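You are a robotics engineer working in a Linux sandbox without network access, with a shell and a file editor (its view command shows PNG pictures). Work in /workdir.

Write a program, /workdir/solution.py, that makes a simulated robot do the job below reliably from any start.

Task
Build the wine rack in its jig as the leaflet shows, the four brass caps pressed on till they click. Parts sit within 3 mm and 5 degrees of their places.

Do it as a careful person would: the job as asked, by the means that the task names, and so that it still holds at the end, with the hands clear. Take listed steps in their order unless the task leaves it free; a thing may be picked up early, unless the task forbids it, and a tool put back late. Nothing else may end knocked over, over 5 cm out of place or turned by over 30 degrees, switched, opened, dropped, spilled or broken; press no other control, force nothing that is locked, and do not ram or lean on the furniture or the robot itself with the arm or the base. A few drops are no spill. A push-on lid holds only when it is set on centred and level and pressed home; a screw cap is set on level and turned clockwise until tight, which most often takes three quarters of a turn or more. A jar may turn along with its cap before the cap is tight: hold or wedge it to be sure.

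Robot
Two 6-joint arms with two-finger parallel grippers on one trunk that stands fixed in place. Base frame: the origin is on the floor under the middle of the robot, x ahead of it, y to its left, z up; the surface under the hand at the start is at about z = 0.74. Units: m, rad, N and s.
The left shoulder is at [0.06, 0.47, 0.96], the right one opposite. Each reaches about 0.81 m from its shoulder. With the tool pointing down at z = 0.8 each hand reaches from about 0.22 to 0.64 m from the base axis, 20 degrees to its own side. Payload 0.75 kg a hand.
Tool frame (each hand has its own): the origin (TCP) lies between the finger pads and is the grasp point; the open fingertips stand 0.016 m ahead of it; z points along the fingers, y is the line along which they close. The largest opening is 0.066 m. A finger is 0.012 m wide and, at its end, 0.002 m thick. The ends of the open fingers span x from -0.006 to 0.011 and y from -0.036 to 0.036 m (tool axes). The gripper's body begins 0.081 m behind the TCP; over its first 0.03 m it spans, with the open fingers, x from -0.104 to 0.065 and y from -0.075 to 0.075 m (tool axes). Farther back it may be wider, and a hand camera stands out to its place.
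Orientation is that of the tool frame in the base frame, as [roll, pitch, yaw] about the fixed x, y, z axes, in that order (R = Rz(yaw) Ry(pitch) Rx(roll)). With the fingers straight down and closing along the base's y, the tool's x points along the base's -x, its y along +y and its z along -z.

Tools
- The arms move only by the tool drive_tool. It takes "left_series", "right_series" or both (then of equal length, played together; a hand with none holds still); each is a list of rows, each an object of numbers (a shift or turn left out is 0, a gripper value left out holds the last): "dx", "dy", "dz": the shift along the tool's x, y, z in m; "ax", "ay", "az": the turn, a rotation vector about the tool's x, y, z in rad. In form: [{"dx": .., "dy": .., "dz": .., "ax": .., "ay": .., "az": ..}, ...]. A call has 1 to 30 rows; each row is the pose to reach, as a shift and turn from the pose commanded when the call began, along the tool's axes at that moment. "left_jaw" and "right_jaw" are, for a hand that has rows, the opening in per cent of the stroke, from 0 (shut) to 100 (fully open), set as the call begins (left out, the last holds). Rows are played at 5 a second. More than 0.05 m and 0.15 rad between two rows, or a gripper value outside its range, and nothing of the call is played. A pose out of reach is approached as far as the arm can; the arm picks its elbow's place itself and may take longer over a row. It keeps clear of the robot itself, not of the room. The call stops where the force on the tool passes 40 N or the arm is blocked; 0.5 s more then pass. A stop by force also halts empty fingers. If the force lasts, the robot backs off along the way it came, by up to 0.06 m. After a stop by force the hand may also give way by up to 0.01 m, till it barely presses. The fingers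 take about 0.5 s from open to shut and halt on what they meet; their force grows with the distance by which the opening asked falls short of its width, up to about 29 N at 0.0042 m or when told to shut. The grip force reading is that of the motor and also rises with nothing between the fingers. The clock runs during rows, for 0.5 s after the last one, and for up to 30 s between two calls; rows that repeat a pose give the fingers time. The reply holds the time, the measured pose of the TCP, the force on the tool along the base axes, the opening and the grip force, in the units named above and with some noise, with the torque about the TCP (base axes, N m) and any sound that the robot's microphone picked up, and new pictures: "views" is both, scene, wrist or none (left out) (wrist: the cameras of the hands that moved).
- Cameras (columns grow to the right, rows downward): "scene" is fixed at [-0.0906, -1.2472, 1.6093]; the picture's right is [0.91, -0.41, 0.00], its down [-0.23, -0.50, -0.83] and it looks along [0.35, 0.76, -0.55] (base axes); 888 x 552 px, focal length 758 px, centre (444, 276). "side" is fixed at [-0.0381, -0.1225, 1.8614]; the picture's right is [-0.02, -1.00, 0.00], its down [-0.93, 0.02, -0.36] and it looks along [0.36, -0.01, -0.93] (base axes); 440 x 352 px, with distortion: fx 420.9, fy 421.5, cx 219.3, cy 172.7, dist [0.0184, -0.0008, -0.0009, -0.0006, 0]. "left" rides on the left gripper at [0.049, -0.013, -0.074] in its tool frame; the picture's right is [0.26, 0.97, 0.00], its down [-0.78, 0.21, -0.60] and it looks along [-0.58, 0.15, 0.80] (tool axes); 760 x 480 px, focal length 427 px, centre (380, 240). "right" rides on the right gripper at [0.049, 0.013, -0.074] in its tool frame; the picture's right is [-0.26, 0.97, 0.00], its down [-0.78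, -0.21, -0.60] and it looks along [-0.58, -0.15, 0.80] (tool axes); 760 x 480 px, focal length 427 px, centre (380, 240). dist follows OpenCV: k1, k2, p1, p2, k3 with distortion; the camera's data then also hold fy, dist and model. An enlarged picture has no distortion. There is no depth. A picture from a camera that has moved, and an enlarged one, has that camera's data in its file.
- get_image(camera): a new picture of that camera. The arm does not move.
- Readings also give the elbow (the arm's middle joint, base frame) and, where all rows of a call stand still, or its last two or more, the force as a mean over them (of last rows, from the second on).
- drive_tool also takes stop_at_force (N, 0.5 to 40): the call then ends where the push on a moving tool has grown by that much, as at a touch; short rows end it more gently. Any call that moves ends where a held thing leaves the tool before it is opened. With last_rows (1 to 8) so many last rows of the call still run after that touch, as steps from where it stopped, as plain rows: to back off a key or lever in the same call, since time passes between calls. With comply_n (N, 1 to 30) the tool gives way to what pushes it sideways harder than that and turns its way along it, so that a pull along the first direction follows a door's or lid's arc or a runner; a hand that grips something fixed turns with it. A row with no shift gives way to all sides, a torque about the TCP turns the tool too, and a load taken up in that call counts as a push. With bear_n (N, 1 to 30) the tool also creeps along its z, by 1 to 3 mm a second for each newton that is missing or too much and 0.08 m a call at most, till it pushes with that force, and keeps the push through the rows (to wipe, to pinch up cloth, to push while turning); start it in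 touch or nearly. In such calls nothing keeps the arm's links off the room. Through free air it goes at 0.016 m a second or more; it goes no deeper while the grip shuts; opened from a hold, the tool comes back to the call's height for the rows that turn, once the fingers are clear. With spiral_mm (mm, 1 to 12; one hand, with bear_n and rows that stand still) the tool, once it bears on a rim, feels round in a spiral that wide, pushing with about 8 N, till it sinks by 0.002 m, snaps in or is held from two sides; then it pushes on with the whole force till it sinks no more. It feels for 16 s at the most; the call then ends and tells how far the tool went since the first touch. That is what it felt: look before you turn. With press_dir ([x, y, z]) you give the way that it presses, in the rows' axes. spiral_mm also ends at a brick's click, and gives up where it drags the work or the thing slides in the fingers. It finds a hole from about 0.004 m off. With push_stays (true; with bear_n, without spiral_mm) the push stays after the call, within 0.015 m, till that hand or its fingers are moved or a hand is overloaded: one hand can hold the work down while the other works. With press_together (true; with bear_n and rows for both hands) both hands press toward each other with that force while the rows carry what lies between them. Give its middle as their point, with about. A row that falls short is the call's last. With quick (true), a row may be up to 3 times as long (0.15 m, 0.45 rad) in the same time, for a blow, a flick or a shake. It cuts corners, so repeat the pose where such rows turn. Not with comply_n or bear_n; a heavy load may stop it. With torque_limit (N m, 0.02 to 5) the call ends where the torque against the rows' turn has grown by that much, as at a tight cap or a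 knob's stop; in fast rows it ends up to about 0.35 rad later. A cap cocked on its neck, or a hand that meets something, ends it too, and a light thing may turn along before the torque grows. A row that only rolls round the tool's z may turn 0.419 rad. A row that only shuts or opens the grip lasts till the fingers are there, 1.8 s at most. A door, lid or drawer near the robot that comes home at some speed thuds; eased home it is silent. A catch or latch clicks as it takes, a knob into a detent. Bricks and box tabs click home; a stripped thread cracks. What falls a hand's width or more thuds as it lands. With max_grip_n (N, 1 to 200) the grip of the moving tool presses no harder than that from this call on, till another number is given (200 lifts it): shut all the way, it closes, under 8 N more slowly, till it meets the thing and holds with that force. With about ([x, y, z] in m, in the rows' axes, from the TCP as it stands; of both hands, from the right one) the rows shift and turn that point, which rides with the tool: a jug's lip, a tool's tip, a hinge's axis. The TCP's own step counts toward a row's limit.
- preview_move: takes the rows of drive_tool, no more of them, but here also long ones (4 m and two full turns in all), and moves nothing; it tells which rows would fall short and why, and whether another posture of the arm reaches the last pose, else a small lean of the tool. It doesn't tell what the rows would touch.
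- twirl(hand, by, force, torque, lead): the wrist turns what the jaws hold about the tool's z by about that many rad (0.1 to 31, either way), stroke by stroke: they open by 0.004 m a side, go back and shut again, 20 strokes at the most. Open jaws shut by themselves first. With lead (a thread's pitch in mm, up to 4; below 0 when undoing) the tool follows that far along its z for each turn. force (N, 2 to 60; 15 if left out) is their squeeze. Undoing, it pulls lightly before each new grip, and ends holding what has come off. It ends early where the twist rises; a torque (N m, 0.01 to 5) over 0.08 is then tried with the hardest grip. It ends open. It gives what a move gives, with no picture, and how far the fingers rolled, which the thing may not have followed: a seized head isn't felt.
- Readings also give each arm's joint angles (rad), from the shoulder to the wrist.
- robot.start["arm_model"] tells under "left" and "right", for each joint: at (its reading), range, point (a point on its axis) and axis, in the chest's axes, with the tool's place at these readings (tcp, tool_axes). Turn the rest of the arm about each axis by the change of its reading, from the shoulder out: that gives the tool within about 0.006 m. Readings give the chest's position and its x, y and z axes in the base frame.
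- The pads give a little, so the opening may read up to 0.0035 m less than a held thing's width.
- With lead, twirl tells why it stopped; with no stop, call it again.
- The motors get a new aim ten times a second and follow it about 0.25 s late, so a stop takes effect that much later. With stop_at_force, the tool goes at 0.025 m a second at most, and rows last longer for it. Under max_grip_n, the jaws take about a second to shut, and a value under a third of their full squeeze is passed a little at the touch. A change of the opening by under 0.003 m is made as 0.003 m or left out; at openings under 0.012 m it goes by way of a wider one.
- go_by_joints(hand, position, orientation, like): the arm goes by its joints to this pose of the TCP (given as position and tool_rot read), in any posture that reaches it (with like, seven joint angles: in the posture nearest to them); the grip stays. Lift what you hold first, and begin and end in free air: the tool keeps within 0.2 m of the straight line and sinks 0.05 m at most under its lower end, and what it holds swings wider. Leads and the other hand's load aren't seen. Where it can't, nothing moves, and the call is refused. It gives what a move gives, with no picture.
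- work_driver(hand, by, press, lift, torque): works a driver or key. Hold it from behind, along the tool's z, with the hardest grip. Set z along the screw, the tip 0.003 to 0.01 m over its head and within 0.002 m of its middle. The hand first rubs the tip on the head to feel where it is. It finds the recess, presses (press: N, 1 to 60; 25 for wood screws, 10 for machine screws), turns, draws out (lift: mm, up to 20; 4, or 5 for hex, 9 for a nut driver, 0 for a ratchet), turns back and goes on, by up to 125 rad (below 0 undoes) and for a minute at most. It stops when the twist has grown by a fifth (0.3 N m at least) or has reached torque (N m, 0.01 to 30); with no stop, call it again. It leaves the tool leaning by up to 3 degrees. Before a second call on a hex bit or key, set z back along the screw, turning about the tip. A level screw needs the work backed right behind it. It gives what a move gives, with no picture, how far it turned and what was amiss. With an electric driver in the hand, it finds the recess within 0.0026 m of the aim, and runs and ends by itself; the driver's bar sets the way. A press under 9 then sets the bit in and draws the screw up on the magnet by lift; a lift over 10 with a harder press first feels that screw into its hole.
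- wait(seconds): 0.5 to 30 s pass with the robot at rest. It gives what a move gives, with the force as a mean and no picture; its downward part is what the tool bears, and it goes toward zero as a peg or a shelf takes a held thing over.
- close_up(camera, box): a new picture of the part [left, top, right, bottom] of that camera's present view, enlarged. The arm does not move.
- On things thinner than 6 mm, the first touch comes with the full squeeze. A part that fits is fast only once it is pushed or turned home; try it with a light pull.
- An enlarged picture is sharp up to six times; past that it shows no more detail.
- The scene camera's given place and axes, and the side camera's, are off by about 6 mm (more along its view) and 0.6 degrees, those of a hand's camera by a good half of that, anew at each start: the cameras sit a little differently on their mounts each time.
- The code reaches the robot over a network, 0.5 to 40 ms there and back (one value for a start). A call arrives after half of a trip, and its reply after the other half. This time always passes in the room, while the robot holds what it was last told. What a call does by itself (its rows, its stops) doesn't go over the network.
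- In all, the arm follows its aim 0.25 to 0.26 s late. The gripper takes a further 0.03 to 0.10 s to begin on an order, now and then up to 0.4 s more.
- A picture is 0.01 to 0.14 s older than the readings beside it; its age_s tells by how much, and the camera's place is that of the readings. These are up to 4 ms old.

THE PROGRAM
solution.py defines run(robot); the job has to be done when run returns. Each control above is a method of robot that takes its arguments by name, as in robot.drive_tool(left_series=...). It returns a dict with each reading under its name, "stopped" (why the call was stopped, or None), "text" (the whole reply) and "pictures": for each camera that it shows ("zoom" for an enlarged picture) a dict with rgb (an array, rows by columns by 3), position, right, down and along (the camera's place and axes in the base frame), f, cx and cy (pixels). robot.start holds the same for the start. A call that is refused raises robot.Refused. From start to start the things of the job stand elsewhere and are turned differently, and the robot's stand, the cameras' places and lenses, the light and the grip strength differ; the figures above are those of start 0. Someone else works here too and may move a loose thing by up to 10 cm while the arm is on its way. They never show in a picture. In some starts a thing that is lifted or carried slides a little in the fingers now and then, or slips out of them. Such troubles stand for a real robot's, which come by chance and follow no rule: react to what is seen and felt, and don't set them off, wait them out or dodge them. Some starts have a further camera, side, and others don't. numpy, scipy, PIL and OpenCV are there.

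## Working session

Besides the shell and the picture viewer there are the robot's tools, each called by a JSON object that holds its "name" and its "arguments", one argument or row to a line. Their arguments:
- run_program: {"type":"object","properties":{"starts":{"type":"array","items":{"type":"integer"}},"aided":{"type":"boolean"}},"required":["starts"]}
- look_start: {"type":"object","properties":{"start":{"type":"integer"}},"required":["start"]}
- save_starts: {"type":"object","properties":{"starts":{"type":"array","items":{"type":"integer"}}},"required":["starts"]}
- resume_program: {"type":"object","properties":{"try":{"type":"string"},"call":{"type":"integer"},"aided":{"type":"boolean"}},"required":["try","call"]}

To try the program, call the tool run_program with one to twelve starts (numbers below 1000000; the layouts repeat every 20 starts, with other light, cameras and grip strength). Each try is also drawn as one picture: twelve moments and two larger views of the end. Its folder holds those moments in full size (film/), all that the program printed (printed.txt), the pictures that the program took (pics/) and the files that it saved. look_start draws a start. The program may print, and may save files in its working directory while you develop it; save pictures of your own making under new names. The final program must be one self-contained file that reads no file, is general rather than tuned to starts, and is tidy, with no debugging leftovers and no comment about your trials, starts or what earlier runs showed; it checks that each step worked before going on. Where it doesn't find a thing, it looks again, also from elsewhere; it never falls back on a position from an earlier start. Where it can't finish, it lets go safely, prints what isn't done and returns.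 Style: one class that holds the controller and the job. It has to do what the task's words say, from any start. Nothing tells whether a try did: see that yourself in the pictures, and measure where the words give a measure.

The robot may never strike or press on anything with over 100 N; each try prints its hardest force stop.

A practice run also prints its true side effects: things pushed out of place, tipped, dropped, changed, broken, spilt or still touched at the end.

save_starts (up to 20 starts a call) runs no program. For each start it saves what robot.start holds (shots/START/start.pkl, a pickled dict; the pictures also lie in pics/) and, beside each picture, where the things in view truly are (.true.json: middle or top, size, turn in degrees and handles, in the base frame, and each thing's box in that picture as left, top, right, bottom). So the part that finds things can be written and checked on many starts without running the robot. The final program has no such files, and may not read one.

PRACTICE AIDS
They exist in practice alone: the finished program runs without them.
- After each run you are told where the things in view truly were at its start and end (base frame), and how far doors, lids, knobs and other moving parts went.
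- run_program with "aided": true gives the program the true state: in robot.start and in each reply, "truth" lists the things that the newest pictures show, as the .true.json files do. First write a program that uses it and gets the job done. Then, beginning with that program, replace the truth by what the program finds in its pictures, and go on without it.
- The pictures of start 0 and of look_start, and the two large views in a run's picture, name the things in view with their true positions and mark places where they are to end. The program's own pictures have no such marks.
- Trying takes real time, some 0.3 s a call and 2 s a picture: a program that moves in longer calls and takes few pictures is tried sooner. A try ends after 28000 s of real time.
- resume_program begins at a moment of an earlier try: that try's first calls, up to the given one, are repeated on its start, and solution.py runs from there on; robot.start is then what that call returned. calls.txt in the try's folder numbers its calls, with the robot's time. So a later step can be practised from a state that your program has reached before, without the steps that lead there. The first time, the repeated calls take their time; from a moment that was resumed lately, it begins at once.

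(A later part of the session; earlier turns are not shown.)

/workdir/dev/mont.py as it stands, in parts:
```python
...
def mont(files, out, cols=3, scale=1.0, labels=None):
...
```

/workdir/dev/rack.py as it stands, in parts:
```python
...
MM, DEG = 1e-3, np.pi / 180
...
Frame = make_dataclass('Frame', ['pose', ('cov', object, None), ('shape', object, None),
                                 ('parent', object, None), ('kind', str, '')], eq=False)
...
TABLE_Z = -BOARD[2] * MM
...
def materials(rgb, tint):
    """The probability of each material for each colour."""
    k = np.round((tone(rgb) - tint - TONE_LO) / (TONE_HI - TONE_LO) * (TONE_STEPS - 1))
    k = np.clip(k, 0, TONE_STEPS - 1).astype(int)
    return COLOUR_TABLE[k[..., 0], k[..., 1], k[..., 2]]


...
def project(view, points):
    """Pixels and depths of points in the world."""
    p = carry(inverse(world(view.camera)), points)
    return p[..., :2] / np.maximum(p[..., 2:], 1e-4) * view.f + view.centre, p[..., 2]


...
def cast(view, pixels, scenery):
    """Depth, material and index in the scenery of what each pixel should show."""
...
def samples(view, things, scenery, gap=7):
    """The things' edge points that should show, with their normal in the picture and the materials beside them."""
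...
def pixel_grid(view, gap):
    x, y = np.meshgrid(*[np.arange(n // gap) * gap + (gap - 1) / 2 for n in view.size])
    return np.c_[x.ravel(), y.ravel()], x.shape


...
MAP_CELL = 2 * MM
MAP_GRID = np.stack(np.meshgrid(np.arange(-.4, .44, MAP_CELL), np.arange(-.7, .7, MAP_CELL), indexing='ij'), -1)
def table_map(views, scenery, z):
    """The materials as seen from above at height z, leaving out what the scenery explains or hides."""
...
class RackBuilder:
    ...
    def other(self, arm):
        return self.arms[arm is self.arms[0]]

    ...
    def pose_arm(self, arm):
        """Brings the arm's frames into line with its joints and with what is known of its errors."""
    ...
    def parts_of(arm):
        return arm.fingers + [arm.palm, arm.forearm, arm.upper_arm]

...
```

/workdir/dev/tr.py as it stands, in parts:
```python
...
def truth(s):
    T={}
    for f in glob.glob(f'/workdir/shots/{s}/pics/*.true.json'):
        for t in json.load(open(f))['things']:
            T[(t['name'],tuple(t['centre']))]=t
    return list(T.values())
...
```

```bash
cd /workdir; cat dev/src/e_control.py dev/src/f_survey.py dev/src/z_end.py; cat dev/use.sh dev/mk.sh; cat dev/w_survey.py
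```

```text
# ---------------------------------------------------------------- the controller and the job

class RackBuilder:
    def __init__(self, robot):
        self.robot = robot
        self.rng = np.random.default_rng(0)
        self.jig = body('jig', shift())
        self.holder = None
        self.fixtures, self.loose, self.built = [], [], []
        self.table = Frame(shift(z=TABLE_Z), shape=blocks_shape(((-1000, -1000, -200), (1000, 1000, 0))))
        self.unseen = [Frame(shift(), shape=blocks_shape(((-200, -700, 0), (450, 700, 150))))]
        self.arms = [self.make_arm(name) for name in ('left', 'right')]
        self.read(robot.start)

    # ------------------------------------------------------------ the arms

    def make_arm(self, name):
        """An arm's record. Its hand is the frame that the camera is fixed in, its jaws are the true tool frame."""
        start = self.robot.start
        shoulder = np.add(start['chest position'], start['arm_model'][name]['point'][1])
        hand = Frame(shift())
        jaws = Frame(shift(), spread(2.5, .35), parent=hand)
        mount = inverse(self.reading(start, name)) @ camera_pose(start['pictures'][name])
        return Record(name=name, shoulder=shift(*shoulder), stand=shift(*shoulder - [.44, 0, .74 - TABLE_Z]),
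                      errors=np.zeros(24), cov=np.diag(ARM_ERRORS ** 2), friction=FRICTION.copy(),
                      q=np.zeros(6), aim=None, width=0, tint=None, held=None,
                      hand=hand, jaws=jaws, camera=Frame(mount, parent=hand), grip=Frame(shift(), parent=jaws),
                      fingers=[Frame(shift(), None, finger_shape(side), jaws) for side in (-1, 1)],
                      palm=Frame(shift(), None, blocks_shape(*PALM), jaws),
                      forearm=Frame(shift(), shape=blocks_shape(((-330, -30, -30), (30, 30, 30)))),
                      upper_arm=Frame(shift(), shape=blocks_shape(((-30, -35, 0), (60, 35, 330)))),
                      base=Frame(shift(), shape=blocks_shape(((-300, -550, -400), (120, 550, -120)),
                                                             ((-70, -70, -120), (70, 70, 30)))))

    @staticmethod
    def reading(reply, name):
        R = Rotation.from_euler('xyz', reply[name + '_tool_rot']).as_matrix()
        return pose_of(reply[name + '_position'], R)

    def other(self, arm):
        return self.arms[arm is self.arms[0]]

    def read(self, reply):
        for arm in self.arms:
            arm.width = reply[arm.name + '_width']
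            self.set_joints(arm, self.reading(reply, arm.name))

    def set_joints(self, arm, read_pose):
        q = posture(inverse(arm.shoulder) @ read_pose, .6057)[0]
        kept = np.r_[np.ones(18), np.full(6, np.exp(-.05 - np.abs(q - arm.q).sum() / .4))]
        arm.errors *= kept
        arm.cov = arm.cov * np.outer(kept, kept) + np.diag((1 - kept ** 2) * ARM_ERRORS ** 2)
        arm.q = q
        self.pose_arm(arm)

    def pose_arm(self, arm):
        """Brings the arm's frames into line with its joints and with what is known of its errors."""
        frames, J = self.true_links(arm, arm.q), error_jacobian(arm.q + arm.errors[:6])
        arm.upper_arm.pose, arm.forearm.pose, arm.hand.pose = frames[1], frames[3], frames[6]
        arm.hand.cov = J @ arm.cov @ J.T
        arm.base.pose = arm.stand @ step_pose(arm.errors[6:12])
        for finger, side in zip(arm.fingers, (-1, 1)):
            finger.pose = shift(y=side * arm.width / 2)

    @staticmethod
    def true_links(arm, q):
        frames = [arm.stand @ step_pose(arm.errors[6:12]) @ T for T in links(q + arm.errors[:6])]
        return frames[:6] + [frames[6] @ step_pose(arm.errors[12:18] + arm.errors[18:])]

    def jaws_at(self, arm, q):
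        return self.true_links(arm, q)[6] @ arm.jaws.pose

    @staticmethod
    def joints_for(arm, jaws):
        """The joint readings that put the jaws at these poses, and by how much the arm falls short."""
        tool = step_pose(arm.errors[12:18] + arm.errors[18:]) @ arm.jaws.pose
        q, short = posture(inverse(arm.base.pose) @ jaws @ inverse(tool))
        return q - arm.errors[:6], short

    def learn(self, arm, expected, cov):
        """Takes a hand pose found in pictures into the estimate of the arm's errors."""
        gain = arm.cov @ error_jacobian(arm.q + arm.errors[:6]).T @ np.linalg.inv(arm.hand.cov)
        arm.errors += gain @ pose_step(inverse(expected) @ arm.hand.pose)
        arm.cov -= gain @ (arm.hand.cov - cov) @ gain.T
        self.pose_arm(arm)

    def sync(self, arm):
        """Makes the robot's command the pose that the arm is in."""
        T = arm.shoulder @ links(arm.q)[6]
        arm.aim = arm.q.copy()
        self.read(self.robot.go_by_joints(hand=arm.name, position=T[:3, 3].tolist(),
                                          orientation=Rotation.from_matrix(T[:3, :3]).as_euler('xyz').tolist()))

    def play(self, arm, aims, **options):
        """Commands these joint angles one after the other; gives the last reply."""
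        if arm.aim is None:
            self.sync(arm)
        rows = [arm.aim]
        for aim in aims:
            step = pose_step(inverse(links(rows[-1])[6]) @ links(aim)[6])
            count = int(max(np.linalg.norm(step[:3]) / .045, np.linalg.norm(step[3:]) / .135)) + 1
            rows += list(np.linspace(rows[-1], aim, count + 1)[1:])
        for first in range(1, len(rows), 20):
            poses = inverse(links(arm.aim)[6]) @ links(rows[first:first + 20])[6]
            series = [dict(zip(('dx', 'dy', 'dz', 'ax', 'ay', 'az'), pose_step(T).tolist())) for T in poses]
            reply = self.robot.drive_tool(**{arm.name + '_series': series}, **options)
            self.read(reply)
            arm.aim = None if reply['stopped'] else rows[first:first + 20][-1]
            if reply['stopped']:
                break
        return reply

    def drive(self, arm, path, learning=True, **options):
        """Leads the joints through the path, each commanded ahead by its friction, and lets them rest there."""
        q, lead, side, aims = arm.q, arm.friction.mean(0), np.full(6, -1), []
        for goal in path:
            moves = np.abs(goal - q) > 6e-4
            side, q = np.where(moves, goal > q, side), np.where(moves, goal, q)
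            lead = np.where(moves, arm.friction[side, np.arange(6)], lead)
            aims.append(q + lead)
        reply = self.play(arm, aims + [aims[-1], q + arm.friction.mean(0)], **options)
        if learning and not reply['stopped']:
            for joint in np.flatnonzero(side >= 0):
                arm.friction[side[joint], joint] += .7 * np.clip(q - arm.q, -.008, .008)[joint]
            arm.friction = np.sort(np.clip(arm.friction, FRICTION - .02, FRICTION + .02), 0)
        return reply

    def set_jaws(self, arm, width):
        options = {arm.name + '_jaw': float(np.clip(width / .066 * 100, 0, 100))}
        return self.play(arm, [arm.q if arm.aim is None else arm.aim] * 3, **options)

    def line(self, arm, goal, gap=.01):
        """The path that takes the jaws straight to a pose."""
        now = world(arm.jaws)
        step = pose_step(inverse(now) @ goal)
        count = int(max(np.linalg.norm(step[:3]) / gap, np.linalg.norm(step[3:]) / (4 * gap))) + 1
        return self.joints_for(arm, np.array([now @ step_pose(step * k / count) for k in range(1, count + 1)]))[0]

    def miss(self, arm, goal):
        """How far the fingertips, or the held part's marks, are from where this pose of the jaws puts them."""
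        points = np.array([[0, 0, .016]])
        if arm.held:
            points = carry(arm.grip.pose @ arm.held.pose, arm.held.shape.marks)
        return carry(goal, points) - carry(world(arm.jaws), points)

    def settle(self, arm, goal, within=.5 * MM, tries=5):
        """Goes straight to a pose and corrects till it is there; tells whether it is."""
        for _ in range(tries):
            if self.drive(arm, self.line(arm, goal))['stopped']:
                return False
            if np.linalg.norm(self.miss(arm, goal) * [1, 1, .6], axis=1).max() < within:
                return True
        return np.linalg.norm(self.miss(arm, goal), axis=1).max() < 4 * within

    # ------------------------------------------------------------ keeping clear

    def things(self):
        return self.fixtures + self.built + self.loose + [arm.held for arm in self.arms if arm.held]

    @staticmethod
    def parts_of(arm):
        return arm.fingers + [arm.palm, arm.forearm, arm.upper_arm]

    def obstacles(self):
        return [self.table] + self.fixtures + self.built + self.loose + self.unseen + [arm.base for arm in self.arms]

    def room(self, arm, q, width, obstacles, load=None, enough=.02):
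        """For each posture, the least distance of the hand, the forearm and a load from the obstacles."""
        points, radii = hand_balls(width)
        if load is not None:
            cover = np.concatenate([skin(box(*limits), .016) for limits in load.shape.boxes])
            points = np.r_[points, carry(arm.grip.pose @ load.pose, cover)]
            radii = np.r_[radii, np.zeros(len(cover))]
        frames = self.true_links(arm, q)
        forearm = carry(frames[3], np.outer(np.linspace(-FOREARM, 0, 9), [1, 0, 0]))
        return clearance(np.concatenate([carry(frames[6] @ arm.jaws.pose, points), forearm], 1),
                         np.r_[radii, np.full(9, .042)], obstacles, enough)

    def route(self, arm, goal, width):
        """A clear path of the joints to a posture: up, across and down; None if there is none."""
        obstacles, rival = self.obstacles(), self.parts_of(self.other(arm))
        rival += [self.other(arm).held] if self.other(arm).held else []
        ends = self.jaws_at(arm, np.array([arm.q, goal]))
        best, most = None, 0
        for extra in (0, .03, .06, .1, .15, .2, .26):
            raised = [shift(z=ends[:, 2, 3].max() + extra - T[2, 3]) @ T for T in ends]
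            stops = [arm.q, *np.clip(self.joints_for(arm, np.array(raised))[0], JOINT_LO, JOINT_HI), goal]
            path = []
            for a, b in zip(stops, stops[1:]):
                step = pose_step(inverse(links(a)[6]) @ links(b)[6])
                count = max(np.linalg.norm(step[:3]) / .015, np.abs(b - a).max() / .055)
                path += list(np.linspace(a, b, int(count) + 2)[1:]) if count > .2 else []
            path = np.array(path + [goal])
            room = np.minimum(self.room(arm, path, width, obstacles, arm.held),
                              self.room(arm, path, width, rival, arm.held, .04) - .02)
            away = np.linalg.norm(self.jaws_at(arm, path)[:, None, :3, 3] - ends[:, :3, 3], axis=2).min(1)
            spare = (room - np.minimum(.2 * away - .004, .012)).min()
            if spare > 0:
                return path
            if room[away > .01].min(initial=1) > most:
                best, most = path, room[away > .01].min(initial=1)
        return best if most > .004 else None

    def travel(self, arm, goal, width=None):
        """Takes the arm to a posture, the other arm making way if need be; tells whether it got there."""
        width = max(arm.width, width or 0)
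        path = self.route(arm, goal, width)
        if path is None and self.make_way(self.other(arm)):
            path = self.route(arm, goal, width)
        if path is None:
            return False
        options = {} if arm.held else {arm.name + '_jaw': float(min(width / .066 * 100, 100))}
        rows = np.r_[path[:1], path[2:-2:2], path[-2:]]
        if self.drive(arm, rows, **options)['stopped']:
            return False
        if np.abs(arm.q - goal).max() > .06:
            self.sync(arm)
        return np.abs(arm.q - goal).max() <= .06

    def make_way(self, arm):
        """Folds the arm away on its own side."""
        rest = np.array([.15 if arm.name == 'right' else -.15, -.45, 2.1, 0, 1.3, np.clip(arm.q[5], -1.5, 1.5)])
        path = self.route(arm, rest, arm.width) if np.abs(arm.q - rest).max() > .1 else None
        return path is not None and not self.drive(arm, np.r_[path[:1], path[2:-2:2], path[-2:]])['stopped']

    # ------------------------------------------------------------ looking

    def picture(self, arm, focus=None, zoom=1):
        """A view from a hand's camera, enlarged about a point of the world if one is given."""
        if focus is None:
            picture = self.robot.get_image(camera=arm.name)['pictures'][arm.name]
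        else:
            whole = self.robot.start['pictures'][arm.name]
            size = np.array(whole['rgb'].shape[1::-1])
            lens = Record(camera=arm.camera, f=whole['f'], centre=np.array([whole['cx'], whole['cy']]))
            half = size / zoom / 2
            middle = np.clip(project(lens, focus)[0], half, size - half)
            corners = np.r_[middle - half, middle + half].round().astype(int).tolist()
            picture = self.robot.close_up(camera=arm.name, box=corners)['pictures']['zoom']
        self.set_joints(arm, camera_pose(picture) @ inverse(arm.camera.pose))
        rgb = picture['rgb'].astype(np.float32)
        if arm.tint is None:
            arm.tint = table_tone(rgb)
        chance = materials(cv2.resize(rgb, None, fx=.5, fy=.5, interpolation=cv2.INTER_AREA), arm.tint)
        return Record(rgb=rgb, chance=chance, tint=arm.tint, arm=arm, camera=arm.camera, f=picture['f'],
                      centre=np.array([picture['cx'], picture['cy']]) - .5, size=np.array(rgb.shape[1::-1]),
                      blinds=arm.fingers + self.parts_of(self.other(arm)))

    @staticmethod
    def freeze(view):
        """The view as it is now, no longer following the arms."""
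        return Record(**{**vars(view), 'camera': Frame(world(view.camera)),
                         'blinds': [Frame(world(part), shape=part.shape) for part in view.blinds]})

    def viewpoints(self, arm, eyes, target):
        """Clear postures in which the camera looks at the target from one of the eyes, the handiest first."""
        along = unit(target - np.asarray(eyes))
        right = unit(np.cross(along, [0, 1, .01]))
        sights = np.array([pose_of(eye, np.c_[r, np.cross(a, r), a]) for eye, r, a in zip(eyes, right, along)])
        cameras = sights[:, None] @ turn(2, np.arange(18) * 20 * DEG) @ turn(0, -12 * DEG)
        q, short = self.joints_for(arm, cameras @ inverse(arm.camera.pose) @ arm.jaws.pose)
        cost = strain(q) + .05 * np.abs(q - arm.q).sum(-1) + np.where(short > 0, np.inf, 0)
        use = np.argsort(cost, 1)[:, :3]
        q, cost = np.take_along_axis(q, use[..., None], 1).reshape(-1, 6), np.take_along_axis(cost, use, 1).ravel()
        q = q[np.argsort(cost)[:np.isfinite(cost).sum()]]
        return q[self.room(arm, q, .066, self.obstacles(), enough=.03) > .025] if len(q) else q

    def look_from(self, arm, eye, target):
        """A view of the target from about the eye, or None if the arm can't get there."""
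        toward = unit((arm.base.pose[:3, 3] - eye) * [1, 1, 0])
        for back in np.arange(0, .2, .04):
            for q in self.viewpoints(arm, [eye + back * toward], target)[:2]:
                if self.travel(arm, q, .066):
                    return self.picture(arm)
        return None

    def locate(self, view):
        """Finds the hand that took the view by the things that are known, and learns from it."""
        arm, things = view.arm, self.things()
        expected = arm.hand.pose
        for attempt in range(4):
            arm.hand.pose = expected
            for _ in range(2 if attempt or np.trace(arm.hand.cov[:3, :3]) > (3 * MM) ** 2 else 0):
                search(view, things, things, [arm.hand], self.rng)
            result = fit([view], things, things, [arm.hand], [expected], (10, 6, 4, 3))
            if result.support > .45 and result.found.sum() > 40:
                self.learn(arm, expected, result.cov[arm.hand])
                return True
        arm.hand.pose = expected
        return False

    def locate_jaws(self, view):
        """Finds the fingers in their own camera's view."""
        arm = view.arm
        expected = arm.jaws.pose
        if np.trace(arm.jaws.cov[:3, :3]) > (2 * MM) ** 2:
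            search(view, arm.fingers, [], [arm.jaws], self.rng)
        result = fit([view], arm.fingers, [], [arm.jaws], [expected], (10, 6, 4))
        if result.support > .3:
            arm.jaws.cov = result.cov[arm.jaws] + spread(.2, .03)
        else:
            arm.jaws.pose = expected

    # ------------------------------------------------------------ finding things

    def find_jig(self):
        """Finds the jig, makes it the world's origin and locates both hands by it."""
        for x, y in ((-.1, .17), (-.02, .13), (-.14, .26)):
            views = [self.look_from(arm, np.array([x, side * y, .42]), np.array([x + .1, side * .06, 0]))
                     for arm, side in zip(self.arms, (1, -1))]
            views = [view for view in views if view]
            for view in views:
                self.locate_jaws(view)
            chance = table_map(views, [], 0)
            yaws = np.arange(-40, 41, 5) * DEG
            for _, pose in oblongs(chance[..., PLY], chance[..., TABLE], *BOARD[:2], yaws, 1):
                self.fixtures = [self.jig]
                self.move_origin(pose)
                if sum(self.locate(view) for view in views):
                    return
                self.move_origin(inverse(pose))
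                self.fixtures = []
        raise RuntimeError('the jig is not to be seen')

    def move_origin(self, pose):
        self.unseen[0].pose = inverse(pose) @ self.unseen[0].pose
        for arm in self.arms:
            arm.stand = inverse(pose) @ arm.stand
            self.pose_arm(arm)

    def tour(self, stations):
        """Views of the table from stations on the left (eye x, y, z and target x, y), mirrored on the right."""
        views = []
        for arm, side in zip(self.arms, (1, -1)):
            self.make_way(self.other(arm))
            for x, y, z, tx, ty in stations:
                view = self.look_from(arm, np.array([x, side * y, z]), np.array([tx, side * ty, 0]))
                if view:
                    self.locate_jaws(view)
                    self.locate(view)
                    views.append(self.freeze(view))
        return views


def run(robot):
    RackBuilder(robot).run()
#!/bin/sh
cd /workdir/dev && ./mk.sh && cat rack.py $1 > ../solution.py
#!/bin/sh
cd /workdir/dev && cat src/[a-z]_*.py > rack.py

import pickle, time
def pack(view):
    d=dict(vars(view)); d['rgb']=cv2.imencode('.png',view.rgb.astype(np.uint8))[1]; d.pop('chance'); d['arm']=view.arm.name
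    d['camera']=world(view.camera); d['blinds']=[world(b) for b in view.blinds]; return d
class Dev(RackBuilder):
    def locate(self,view):
        e=view.arm.hand.pose; t=time.process_time(); ok=super().locate(view); d=pose_step(inverse(e)@view.arm.hand.pose)
        print(view.arm.name[0],'locate',ok,(d[:3]/MM).round(1),(d[3:]/DEG).round(2),'jaws',(view.arm.jaws.pose[:3,3]/MM).round(1),round(time.process_time()-t,1),file=self.f,flush=True); return ok
    def run(self):
        self.f=open('dbg.txt','w')
        self.find_jig()
        views=self.tour([(-.12,.12,.30,0,0),(-.12,.28,.36,-.08,.28),(.04,.30,.36,.1,.3),(.1,.14,.34,.17,.1)])
        pickle.dump(([pack(v) for v in views],[{k:v for k,v in vars(a).items() if isinstance(v,np.ndarray)}|dict(jaws_pose=a.jaws.pose,mount=a.camera.pose) for a in self.arms]),open('survey.pkl','wb'))
        if SERVO:
          for arm,side in zip(self.arms[::-1],(-1,1)):
            self.make_way(self.other(arm))
            for yaw,tilt in ((0,0),(1.57,0),(0,.5),(-1.57,side*.5)):
                goal=shift(-.06,side*.1+.06*(side>0),.2)@turn(2,yaw)@turn(1,np.pi-tilt)
                q,short=self.joints_for(arm,goal)
                if short>0 or not self.travel(arm,q,.03): print('no',short,file=self.f); continue
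                for dz,n in ((0,4),(-.02,3),(-.025,1),(-.03,1),(-.035,1),(-.04,2)):
                    g=shift(z=dz)@goal; out=[(self.miss(arm,g)[0]/MM).round(1)] if dz==0 else []
                    for k in range(n):
                        self.drive(arm,self.line(arm,g)); out.append((self.miss(arm,g)[0]/MM).round(1))
                    if n>1: self.read(self.robot.wait(seconds=2)); out+=['w',(self.miss(arm,g)[0]/MM).round(1)]
                    print(dz,*out,(pose_step(inverse(g)@world(arm.jaws))[3:]/DEG).round(2),file=self.f,flush=True)
                print((arm.friction*1e3).round(0).tolist(),file=self.f)
SERVO=True
def run(robot): Dev(robot).run()
```

View /workdir/start0/pics/000_scene.png

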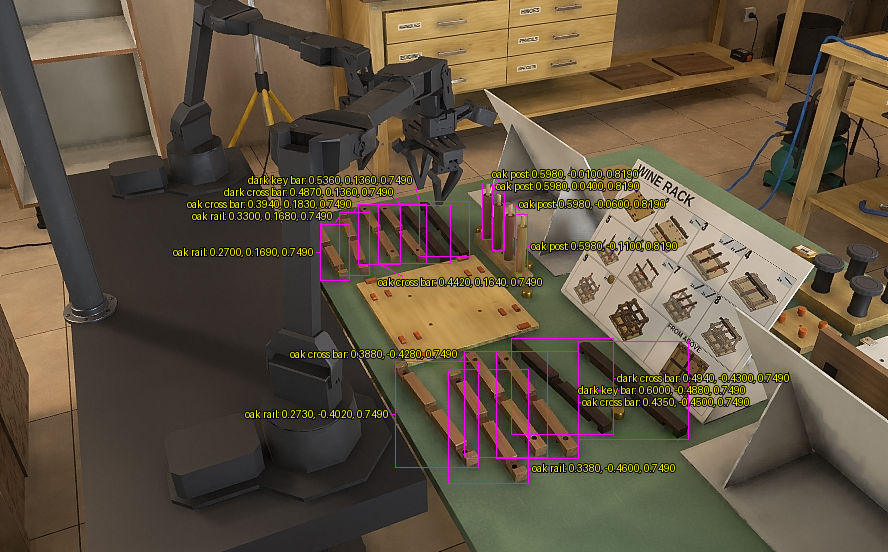

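```bash
cd /workdir; cat dev/w_id.py; ls runs/010_start0 runs/007_start0; cat runs/007_start0/dbg.txt | head -80; cat dev/tr.py dev/plot.py dev/mont.py; cat dev/a5.py | head -40
```

```text
import pickle, time, sys
sys.path.insert(0,'/workdir/dev'); import kin
class Dev(RackBuilder):
    def run(self):
        log=[]
        def note(arm,aims,r): log.append((arm.name,'A',np.array(aims),arm.q.copy(),kin.qread(r,arm.name),r['time'],r[arm.name+'_contact_force'],r[arm.name+'_wrist_torque']))
        def do(arm,aims,**k): note(arm,aims,self.play(arm,aims,**k))
        def go(arm,aim,like=True):
            T=arm.shoulder@links(aim)[6]; arm.aim=aim; s=aim*([-1,1,1,-1,1,-1] if arm.name=='left' else 1)
            r=self.robot.go_by_joints(hand=arm.name,position=T[:3,3].tolist(),orientation=Rotation.from_matrix(T[:3,:3]).as_euler('xyz').tolist(),**(dict(like=np.insert(s,2,0).tolist()) if like else {}))
            self.read(r); note(arm,[aim],r)
        for arm,side in zip(self.arms[:1],(1,)):
            self.make_way(self.other(arm))
            goal=shift(0,side*.1,.2)@turn(2,1)@turn(1,np.pi-.3)
            q,short=self.joints_for(arm,goal); self.travel(arm,q,.03)
            c=FRICTION.mean(0); h=(FRICTION[1]-FRICTION[0])/2; a0=arm.q+c; n=lambda:self.rng.normal(size=6)*1e-4
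            for k in range(15): go(arm,a0+n())
            for k in range(15): go(arm,a0+n(),False)
            for k in range(15): do(arm,[arm.aim])
            for k in range(15): do(arm,[a0+n()])
            for k in range(15): do(arm,[a0+n()]*5)
            for k in range(30): go(arm,a0+np.maximum(h-.006,0)+k*.001)
            for k in range(30): go(arm,a0+.024-np.maximum(h-.006,0)-k*.001)
            for k in range(12): go(arm,a0+.04*(k//2%2))
        pickle.dump(log,open('id.pkl','wb'))
def run(robot): Dev(robot).run()
runs/007_start0:
calls.txt
dbg.txt
film
film.png
pics
printed.txt
solution.py
survey.pkl

runs/010_start0:
calls.txt
film
film.png
id.pkl
pics
printed.txt
solution.py
l locate True [14.6  1.3  6.4] [-1.12  3.14  2.41] jaws [-0.8  1.2 -2.7] 0.2
r locate True [14.1 -8.4 -1.8] [-1.14 -0.74 -3.38] jaws [2.6 1.  1.6] 0.3
l locate True [-6.9 -2.7  1.5] [-0.27 -0.24  0.08] jaws [-0.9  1.2 -2.4] 0.4
l locate True [-0.8  0.7 -0.4] [-0.14 -0.22 -0.02] jaws [-0.9  1.3 -2.4] 0.0
l locate False [0. 0. 0.] [-0. -0. -0.] jaws [-0.9  1.3 -2.4] 0.1
l locate True [-3.4 -1.1 -0.8] [0.19 0.   0.16] jaws [-0.9  1.3 -2.4] 0.2
r locate True [0.4 2.4 0.8] [-0.21 -0.05  0.18] jaws [2.6 1.1 1.7] 0.4
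r locate True [-0.2 -1.3  0.5] [ 0.13 -0.    0.02] jaws [2.6 1.  1.7] 0.2
r locate False [0. 0. 0.] [-0.  0.  0.] jaws [2.6 1.  1.7] 0.1
r locate True [-0.2 -1.5 -0.2] [ 0.03 -0.06 -0.  ] jaws [2.6 1.1 1.7] 0.0
0 [-1.8 -3.  -6. ] [-1.3 -1.3 -2.9] [ 0.6  0.3 -0.1] [-0.2 -0.2 -0.9] [1.  0.9 0.2] w [1.  0.9 0.1] [-0.03  0.29 -0.12]
-0.02 [-0.8  0.3  0.1] [1.3 0.7 0. ] [-1.6  0.1  0.2] w [-1.4 -0.   0.2] [-0.   -0.29 -0.14]
-0.025 [-0.4 -0.2 -0.4] [-0.02  0.17  0.14]
-0.03 [ 1.1 -0.4  0.4] [-0.12 -0.24 -0.13]
-0.035 [ 1.  -0.8 -1.4] [-0.06 -0.12  0.04]
-0.04 [-1.  -1.3  1.4] [0.4 0.  2.5] w [0.6 0.1 2.5] [0.33 0.29 0.05]
[[-7.0, -32.0, -13.0, -2.0, -4.0, -9.0], [0.0, -1.0, 6.0, 6.0, 1.0, 1.0]]
0 [-0.7 -0.2  1.1] [1.1 0.9 3.1] [-0.1  0.8  1.4] [0.1 1.  0.1] [ 0.4  1.4 -0.1] w [-0.3  1.1 -0.3] [ 0.07 -0.06 -0.01]
-0.02 [-1.3 -0.4 -0.8] [-0.3 -0.7  0.7] [-0.   1.4  0.7] w [-0.3  1.1  0.3] [-0.1  -0.06  0.3 ]
-0.025 [-0.5 -1.  -1. ] [ 0.19 -0.05 -0.21]
-0.03 [-1.   0.4 -0.7] [ 0.07 -0.11  0.19]
-0.035 [1.1 1.6 0.3] [-0.1   0.06  0.09]
-0.04 [-0.5 -0.1 -0.2] [-0.5  0.  -0.2] w [-0.7 -0.1 -0.6] [ 0.08 -0.1   0.03]
[[-2.0, -37.0, -18.0, -3.0, -6.0, -5.0], [5.0, -2.0, 8.0, 4.0, 3.0, 8.0]]
0 [ 0.5 -0.5 -0.2] [ 0.1 -0.5 -2.2] [-0.3  0.2 -0.2] [ 0.9 -0.3  0.3] [ 0.4  0.8 -0.1] w [ 0.1 -0.1 -0.6] [ 0.08 -0.15 -0.08]
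-0.02 [2.2 0.8 0.5] [-0.1  0.3 -0.2] [ 0.6 -0.5  0.7] w [ 0.4 -0.6  0.3] [ 0.1   0.02 -0.16]
-0.025 [-0.8  0.6 -0.1] [-0.02  0.    0.14]
-0.03 [-0.6  0.3  0.7] [ 0.08  0.12 -0.21]
-0.035 [-0.7 -0.8 -0.6] [-0.21 -0.07  0.2 ]
-0.04 [ 1.1  0.2 -0.6] [-0.9  0.4  0.1] w [-0.9  0.4 -0. ] [ 0.1  -0.11 -0.2 ]
[[-1.0, -35.0, -15.0, -5.0, -4.0, 0.0], [5.0, 4.0, 3.0, -3.0, -0.0, 10.0]]
0 [ 0.6 -0.4  1.5] [-0.6  0.5 -0.4] [-0.8 -0.  -0.6] [-0.  -0.   1.1] [-0.2  0.4  1.1] w [0.6 0.6 0.2] [ 0.02 -0.11 -0.1 ]
-0.02 [ 0.3  0.6 -1.1] [-0.6  0.4 -0.6] [ 0.6 -0.1 -0.3] w [ 0.3  0.1 -0.6] [ 0.06 -0.06  0.02]
-0.025 [0.6 0.4 0.1] [-0.07 -0.07  0.28]
-0.03 [-0.1  1.4  1.1] [ 0.1  -0.08 -0.07]
-0.035 [ 0.  -0.3 -0.6] [-0.02  0.14 -0.07]
-0.04 [-0.2  0.1 -0.8] [ 1. -0.  1.] w [ 0.6 -0.2  0.7] [ 0.02 -0.2  -0.11]
[[-0.0, -35.0, -13.0, 1.0, -3.0, -2.0], [3.0, 5.0, -0.0, 5.0, -1.0, 3.0]]
0 [1.1 0.2 5.5] [0.9 1.  5.1] [ 0.6 -0.4  3.8] [ 0.  -1.4 -0.1] [-1.7  1.5 -2.3] w [-1.6  1.3 -2.3] [ 0.43 -0.29  0.05]
-0.02 [-1.4  0.7 -0.5] [-0.3 -0.5 -0.1] [ 1.6 -2.   1.9] w [ 1.6 -1.7  1.1] [-0.24  0.3  -0.01]
-0.025 [ 0.2 -0.2 -1.2] [ 0.15 -0.   -0.  ]
-0.03 [-0.3 -0.4 -1. ] [ 0.03 -0.23 -0.02]
-0.035 [ 1.3 -1.4 -1.9] [-0.08  0.12 -0.03]
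-0.04 [ 1.1 -1.4  1.4] [-0.9  1.7 -1. ] w [-0.9  1.8 -1.3] [ 0.43 -0.18 -0.02]
[[-4.0, -47.0, -12.0, -1.0, -5.0, -5.0], [5.0, 2.0, -10.0, 2.0, 11.0, 0.0]]
0 [ 0.3  0.5 -0.9] [-1.4 -0.   0.1] [-0.3 -0.3 -0.2] [-0.3 -0.2 -0. ] [ 0.9 -1.2  2.1] w [ 0.7 -0.9  1.7] [-0.25 -0.33  0.15]
-0.02 [-1.3  0.5 -0.5] [-0.1 -0.9 -0.7] [ 1.2 -1.9  1.2] w [ 1.1 -1.9  0.3] [-0.24 -0.17 -0.  ]
-0.025 [ 0.3  0.5 -2.1] [ 0.18  0.33 -0.03]
-0.03 [ 0.1 -0.9  0.5] [-0.05  0.05 -0.14]
-0.035 [ 1.2 -1.1  2.5] [-0.11 -0.01 -0.04]
-0.04 [ 0.6 -0.2 -3.4] [0.3 0.1 6.5] w [ 0.4 -0.   6.1] [-0.35 -0.52 -0.03]
[[-4.0, -46.0, -16.0, -1.0, -0.0, -4.0], [3.0, 3.0, -12.0, 2.0, 8.0, 2.0]]
0 [-0.4  1.1 -2.5] [-0.2  0.8 -1.1] [ 0.2 -0.9 -0.8] [0.  0.1 0.4] [-0.6 -0.1 -1.8] w [-0.6 -0.2 -1.6] [-0.05 -0.1  -0.45]
-0.02 [ 0.3 -0.2  2.3] [ 0.8 -0.3  1.4] [-0.2 -0.2  0.6] w [ 0.1 -0.5  1. ] [ 0.08 -0.05 -0.18]
-0.025 [ 0.9 -0.8  2.1] [-0.02  0.18  0.26]
-0.03 [0.1 0.3 2.5] [0.03 0.15 0.15]
-0.035 [-0.8 -0.   0.1] [-0.03  0.15  0.24]
-0.04 [-0.6  0.8 -0.9] [-0.6 -0.7 -1.3] w [-0.5 -0.6 -1.6] [-0.21 -0.02 -0.06]
[[-5.0, -46.0, -16.0, -1.0, -2.0, -7.0], [3.0, -4.0, -2.0, 8.0, 7.0, 4.0]]
0 [-0.7 -1.4 -0.7] [-0.1 -0.1 -0.5] [ 0.3 -0.8  0.9] [ 0.   0.2 -0.8] [-0.2 -0.3  1.8] w [-0.  -0.2  1.2] [-0.02  0.    0.04]
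-0.02 [ 0.4 -0.4 -1.1] [ 0.4 -0.2  2.5] [ 0.7 -0.6  1.1] w [ 0.8 -0.4  0.8] [ 0.08  0.16 -0.08]
-0.025 [ 1.1  0.6 -2.1] [ 0.07 -0.4   0.26]
-0.03 [-0.2  0.3 -0.1] [-0.01  0.13  0.  ]
-0.035 [ 0.6 -0.  -1.1] [-0.24  0.2  -0.31]
-0.04 [ 1.  -0.8 -1.4] [-0.3  1.3  0.9] w [-0.5  1.4  0.4] [ 0.04 -0.04 -0.06]
[[-4.0, -44.0, -13.0, -10.0, -9.0, -8.0], [4.0, -1.0, -7.0, 6.0, 7.0, 5.0]]
import json,glob,pickle,numpy as np
def truth(s):
    T={}
    for f in glob.glob(f'/workdir/shots/{s}/pics/*.true.json'):
        for t in json.load(open(f))['things']:
            T[(t['name'],tuple(t['centre']))]=t
    return list(T.values())
if __name__=='__main__':
  for s in range(20):
    T=truth(s); st=pickle.load(open(f'/workdir/shots/{s}/start.pkl','rb'))
    print('---',s,len(T), 'chest',st['chest position'],st['chest axes'][0],'scene',st['pictures']['scene']['position'],st['pictures']['scene']['f'],st['pictures']['left']['f'],st['pictures']['right']['f'], 'L',st['left_position'],'R',st['right_position'])
    T.sort(key=lambda t:(t['name'],t['centre'][1]))
    ab={'oak rail':'R','oak cross bar':'X','dark cross bar':'D','dark key bar':'K','oak post':'P'}
    print(' '.join(f"{ab.get(t['name'],t['name'])}({t['centre'][0]:.3f},{t['centre'][1]:.3f},{t['yaw']:.0f})" for t in T), set(t['foot_top_z'][0] for t in T))
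import cv2,numpy as np
def plot(series,w=330,h=240,title='',xs=None):
    im=np.full((h,w,3),255,np.uint8); cols=[(0,0,0),(0,0,220),(220,0,0),(0,150,0),(0,160,220)]
    lo=min(np.min(s) for s in series); hi=max(np.max(s) for s in series); 
    st=10**np.floor(np.log10((hi-lo)/2+1e-9)); st*=5 if (hi-lo)/st>12 else 1
    Y=lambda v:(h-8-(np.asarray(v)-lo)/(hi-lo+1e-9)*(h-26)).astype(int)
    for g in np.arange(np.ceil(lo/st),hi/st+1e-6)*st: cv2.line(im,(0,int(Y(g))),(w,int(Y(g))),(225,)*3); cv2.putText(im,'%g'%round(g,4),(0,int(Y(g))),0,.33,(90,)*3)
    for s,c in zip(series,cols):
        p=np.c_[(20+np.arange(len(s))/max(len(s)-1,1)*(w-25)).astype(int),Y(s)]; cv2.polylines(im,[p.astype(np.int32)],False,c,1,cv2.LINE_AA)
    cv2.putText(im,title,(30,12),0,.45,(0,0,0)); return im
import sys, cv2, numpy as np
def mont(files, out, cols=3, scale=1.0, labels=None):
    ims=[cv2.imread(f) if isinstance(f,str) else f for f in files]
    h=max(i.shape[0] for i in ims); w=max(i.shape[1] for i in ims)
    rows=(len(ims)+cols-1)//cols
    M=np.zeros((rows*h,cols*w,3),np.uint8)
    for k,i in enumerate(ims):
        i=i.copy()
        if labels: cv2.putText(i,str(labels[k]),(5,22),0,0.7,(0,255,255),2)
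        M[k//cols*h:k//cols*h+i.shape[0],k%cols*w:k%cols*w+i.shape[1]]=i
    if scale!=1: M=cv2.resize(M,None,fx=scale,fy=scale,interpolation=cv2.INTER_AREA if scale<1 else cv2.INTER_CUBIC)
    cv2.imwrite(out,M)
if __name__=='__main__':
    mont(sys.argv[4:],sys.argv[1],int(sys.argv[2]),float(sys.argv[3]),labels=[f.split('/')[-1][:14] for f in sys.argv[4:]])
from a2 import *
def scene_of(s):
    flat=lambda s,a:np.diag(np.array([s,s,1e-6,1e-6,1e-6,a])**2)
    T=truth(s%20); hc=np.mean([t['centre'] for t in T if t['name']=='oak post'],0)
    B=[frame(pose_of((hc[0]-.183,hc[1]-.1,.748)),flat(.003,.001),SH['jig'],kind='jig'),frame(pose_of((hc[0],hc[1],.74)),flat(.0003,.001),SH['holder'],kind='holder')]
    for t in T:
        k=names[t['name']]; c=np.array(t['centre'])
        if k=='post': B.append(frame(pose_of((c[0],c[1],.762)),flat(.0003,1e-6),SH[k],kind=k))
        else: B.append(frame(pose_of(c,turn(2,t['yaw']*DEG)),flat(.0003,.3*DEG),SH[k],kind=k))
    return B
def labels(v,B,step=3):
    W,H=v.size; g=np.mgrid[1:H-1:step,1:W-1:step].reshape(2,-1).T[:,::-1].astype(float)
    ms=[cast(v,g+o,B)[1] for o in ((2,0),(-2,0),(0,2),(0,-2))]; ok=(np.array(ms)==ms[0]).all(0)
    return g[ok].astype(int),ms[0][ok]
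if __name__=='__main__':
  np.set_printoptions(precision=2,suppress=True,linewidth=200)
  for s in range(20):
    st=pickle.load(open(f'../shots/{s}/start.pkl','rb')); c=st['pictures']['scene']; B=scene_of(s)
    cam=frame(camera_pose(c),spread(.01,DEG)); v=make_view(c,cam); p0=cam.pose.copy()
    sup=fit([v],B,B,[cam],(14,10,8,5,3)); fit([v],B,B,[cam,B[0]],(5,3))
    g,m=labels(v,B,2); t=tone(cv2.blur(v.rgb,(3,3)))[g[:,1],g[:,0]]
    r=rays(v,g); o=cam.pose[:3,3]; P=o+r*((.74-o[2])/r[:,2])[:,None]-B[0].pose[:3,3]
    tab=np.median(t[(m==0)&(abs(P[:,0])<.15)&(abs(P[:,1])<.4)&(t[:,1]<0)],0)
    print(s,round(sup,2),pose_step(inverse(p0)@cam.pose)*[1e3,1e3,1e3,57,57,57],(B[0].pose[:2,3]-B[1].pose[:2,3])*1000,'tab',tab,*[f'{n}{np.median(t[m==k],0)-tab}' for k,n in ((1,'ply'),(2,'oak'),(3,'dark'))])
```

```bash
cd /workdir/dev; cat > sv.py <<'EOF'
import pickle,sys,glob,time
from rack import *
from mont import mont
from tr import truth
names={'oak rail':'rail','oak cross bar':'cross','dark cross bar':'middle','dark key bar':'key','oak post':'post'}
class Fake:
    def __init__(s,start): s.start=pickle.load(open(f'/workdir/shots/{start%20}/start.pkl','rb'))
def load(folder,cls=RackBuilder):
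    start=int(folder.rstrip('/').split('start')[-1]); b=cls(Fake(start))
    packed,arms=pickle.load(open(folder+'/survey.pkl','rb'))
    for a,d in zip(b.arms,arms):
        for k,v in d.items():
            if k=='jaws_pose': a.jaws.pose=v
            elif k=='mount': a.camera.pose=v
            else: setattr(a,k,v)
        a.width=.066; b.pose_arm(a)
    b.fixtures=[b.jig]; views=[]
    for d in packed:
        d=dict(d); a=b.arms[d['arm']=='right']; rgb=cv2.imdecode(d['rgb'],1).astype(np.float32)
        shapes=[p.shape for p in a.fingers+b.parts_of(b.other(a))]
        d.update(rgb=rgb,arm=a,camera=Frame(d['camera']),blinds=[Frame(p,shape=s) for p,s in zip(d['blinds'],shapes)],chance=materials(cv2.resize(rgb,None,fx=.5,fy=.5,interpolation=cv2.INTER_AREA),d['tint']))
        views.append(Record(**d))
    return b,views,start
def true_things(start):
    T=truth(start%20); hc=np.mean([t['centre'] for t in T if t['name']=='oak post'],0); o=np.array([hc[0]-.183,hc[1]-.1,.748])
    return [(names[t['name']],np.array(t['centre'])-o,t['yaw']) for t in T],o
PAL=np.array([(60,150,60),(240,210,130),(200,130,60),(70,40,30),(255,80,0),(255,255,0),(60,60,90),(255,220,200),(255,255,255)],float)
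def paint(chance): return np.ascontiguousarray((chance@PAL)[::-1,::-1,::-1].astype(np.uint8))
def to_map(p): return (int(MAP_GRID.shape[1]-1-(p[1]-MAP_GRID[0,0,1])/MAP_CELL),int(MAP_GRID.shape[0]-1-(p[0]-MAP_GRID[0,0,0])/MAP_CELL))
def overlay(view,things,scenery=None):
    im=np.ascontiguousarray(view.rgb[...,::-1].astype(np.uint8))
    if things:
        s=samples(view,things,scenery or things,4)
        for p in s.pixel: cv2.circle(im,(int(round(p[0]*16)),int(round(p[1]*16))),8,(255,255,0),-1,cv2.LINE_AA,4)
    return im
EOF
./mk.sh; python -c "
from sv import *
b,views,s=load('../runs/007_start0')
mont([overlay(v,[b.jig]) for v in views]+[paint(table_map(views,[b.jig],TABLE_Z))],'m1.png',3,.8)
"
```

```text
(no output)
```

View /workdir/dev/m1.png

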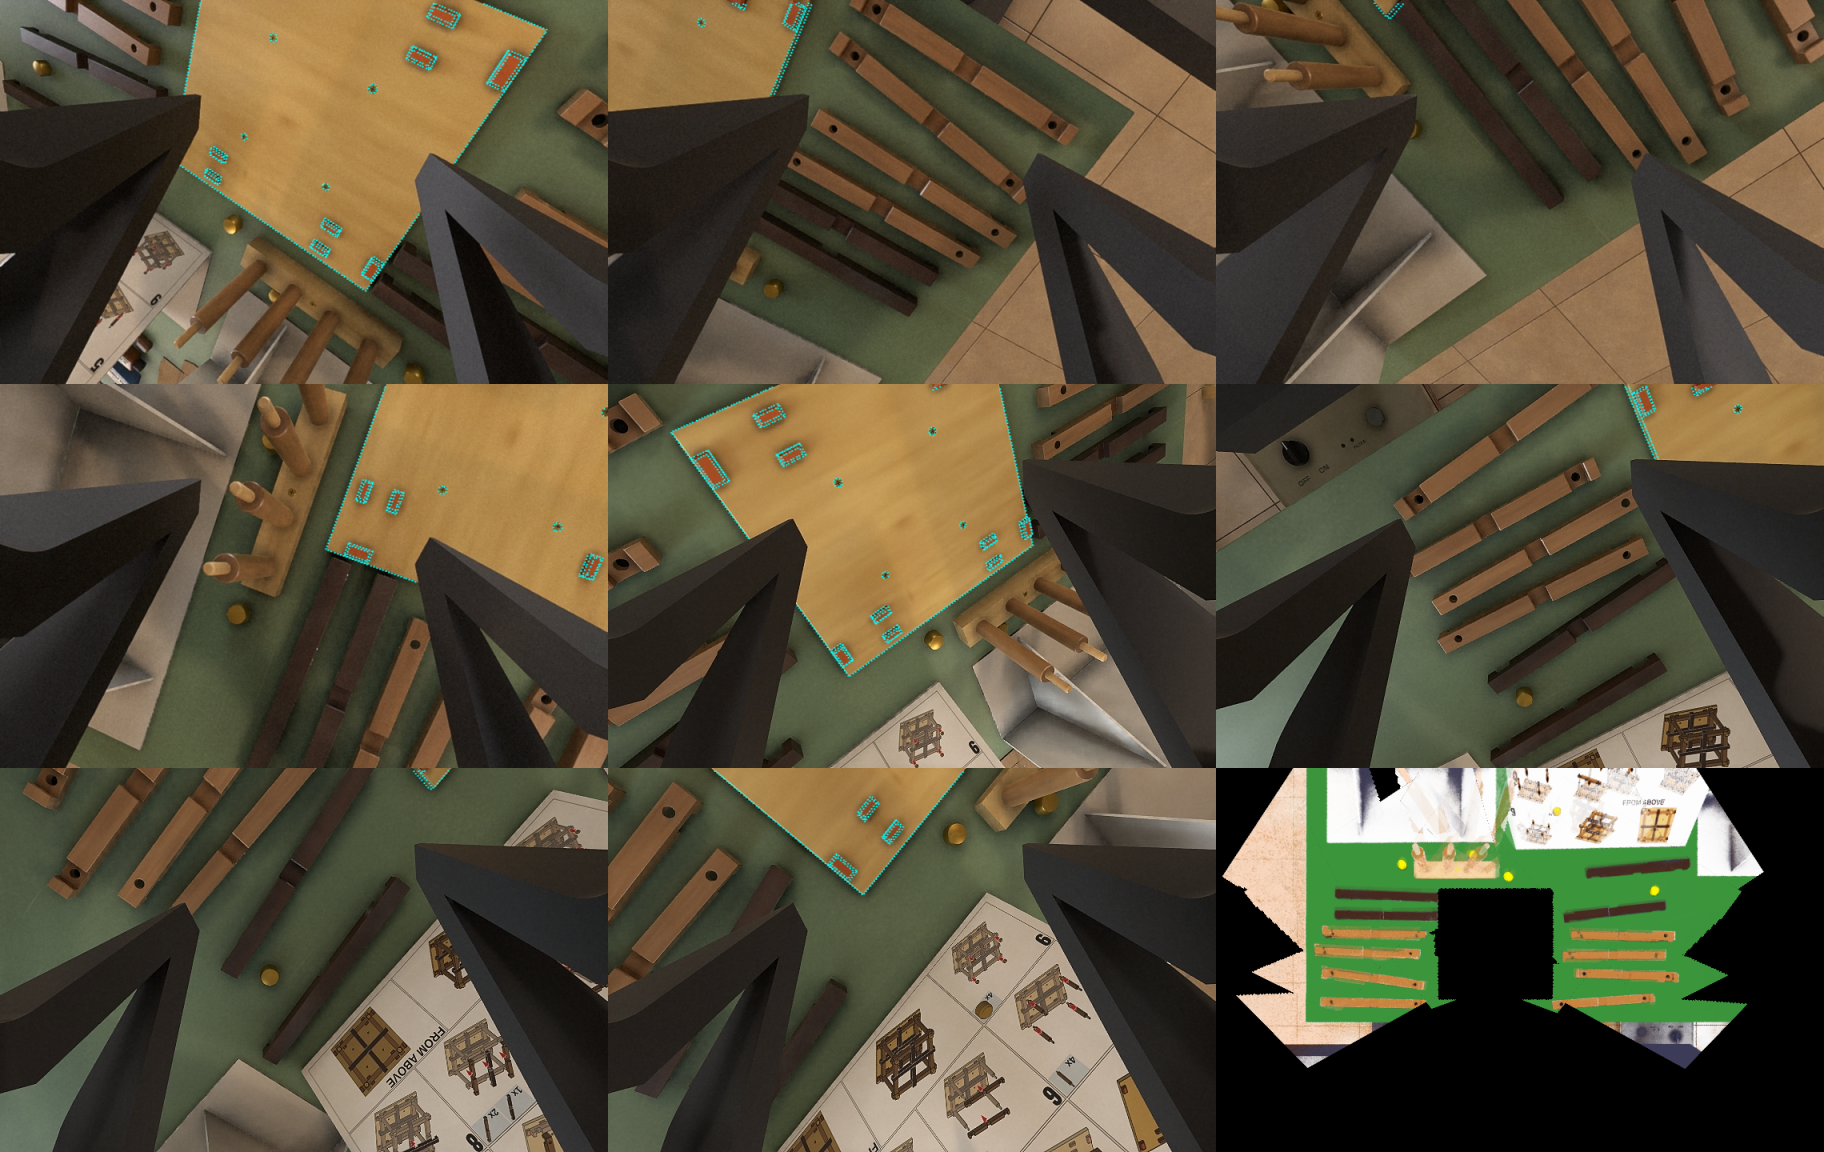

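```bash
cd /workdir/dev; python -c "
from sv import *
for s in range(20):
    T,o=true_things(s)
    far=[(k,c[0],c[1],y) for k,c,y in T if k!='post' and (c[0]>.13 or abs(c[1])<.24)]
    print(s,o[:2].round(3),len(T),' '.join('%s(%.3f,%.3f,%.0f)'%f for f in far))
b,views,s=load('../runs/007_start0')
# plane sweep on the leaflet
va,vb=views[6],views[7]
best=[]
for foot in np.arange(.21,.245,.003):
  for lean in range(10,70,2):
    u,y=np.meshgrid(np.arange(.01,.12,.001),np.arange(-.4,-.15,.001))
    P=np.stack([foot+u*np.sin(lean*DEG),y,TABLE_Z+u*np.cos(lean*DEG)],-1)
    g=[];ok=True
    for v in (va,vb):
        p=project(v,P)[0].astype(np.float32); g.append(cv2.remap(v.rgb.mean(2),p,None,cv2.INTER_LINEAR)); 
        m=np.zeros(v.rgb.shape[:2],np.float32); px,sz=pixel_grid(v,4); 
        if not hasattr(v,'free'): v.free=cv2.erode((cast(v,px,[])[2]<0).reshape(sz).astype(np.float32),None,iterations=2)
        ok=ok&(cv2.remap(v.free,p/4,None,cv2.INTER_NEAREST)>0)
    best.append((np.corrcoef(g[0][ok],g[1][ok])[0,1],foot,lean,ok.sum()))
print(sorted(best)[-4:])
"
```

```text
0 [ 0.415 -0.135] 16 key(0.185,-0.353,95)
1 [ 0.465 -0.085] 16 key(0.184,-0.351,-79) key(0.135,0.298,-91)
2 [0.415 0.015] 16 key(0.136,0.298,-94)
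3 [ 0.465 -0.085] 16 key(0.174,0.328,-103)
4 [ 0.465 -0.085] 16 key(0.131,-0.321,-88) key(0.134,0.310,-93)
5 [ 0.415 -0.135] 16 key(0.136,-0.327,-91) rail(-0.150,-0.216,93)
6 [ 0.415 -0.135] 16 key(0.152,-0.319,-90) key(0.133,0.273,-91)
7 [ 0.415 -0.085] 16 key(0.137,0.308,-94)
8 [ 0.465 -0.085] 16 rail(-0.162,0.095,82) key(0.192,-0.339,86) key(0.141,0.318,-93)
9 [ 0.415 -0.085] 16 rail(-0.145,0.158,88) middle(0.223,0.327,-88) key(0.141,-0.343,-83) key(0.162,0.330,-94)
10 [0.465 0.015] 16 key(0.138,-0.318,-90) key(0.178,0.327,-109)
11 [ 0.465 -0.085] 16 key(0.151,-0.320,-89) key(0.134,0.285,-90)
12 [ 0.465 -0.085] 16 rail(-0.162,0.007,83) key(0.135,-0.301,-90)
13 [ 0.465 -0.085] 16 key(0.132,-0.319,-96)
14 [0.465 0.015] 16 key(0.135,-0.301,-90) key(0.135,0.298,-91)
15 [ 0.465 -0.085] 16 cross(0.206,0.328,-80) key(0.136,0.306,-92)
16 [0.465 0.015] 16 key(0.145,-0.329,-95) key(0.135,0.298,-91)
17 [0.415 0.015] 16 key(0.196,0.337,104)
18 [ 0.465 -0.085] 16 key(0.135,0.298,-91)
19 [ 0.465 -0.085] 16 rail(-0.145,-0.194,-81) key(0.162,0.329,-99)
[(np.float64(0.9356420576322387), np.float64(0.228), 34, np.int64(10987)), (np.float64(0.9517941938040183), np.float64(0.23700000000000002), 28, np.int64(10265)), (np.float64(0.9617802197471981), np.float64(0.231), 32, np.int64(10734)), (np.float64(0.9760016554757193), np.float64(0.234), 30, np.int64(10487))]
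```

```bash
cd /workdir/dev; sed -i 's/SERVO=True/SERVO=False/; s/\[(-.12,.12,.30,0,0),/[(-.15,.11,.33,-.12,.03),/' w_survey.py; ./use.sh w_survey.py
```

```text
(no output)
```

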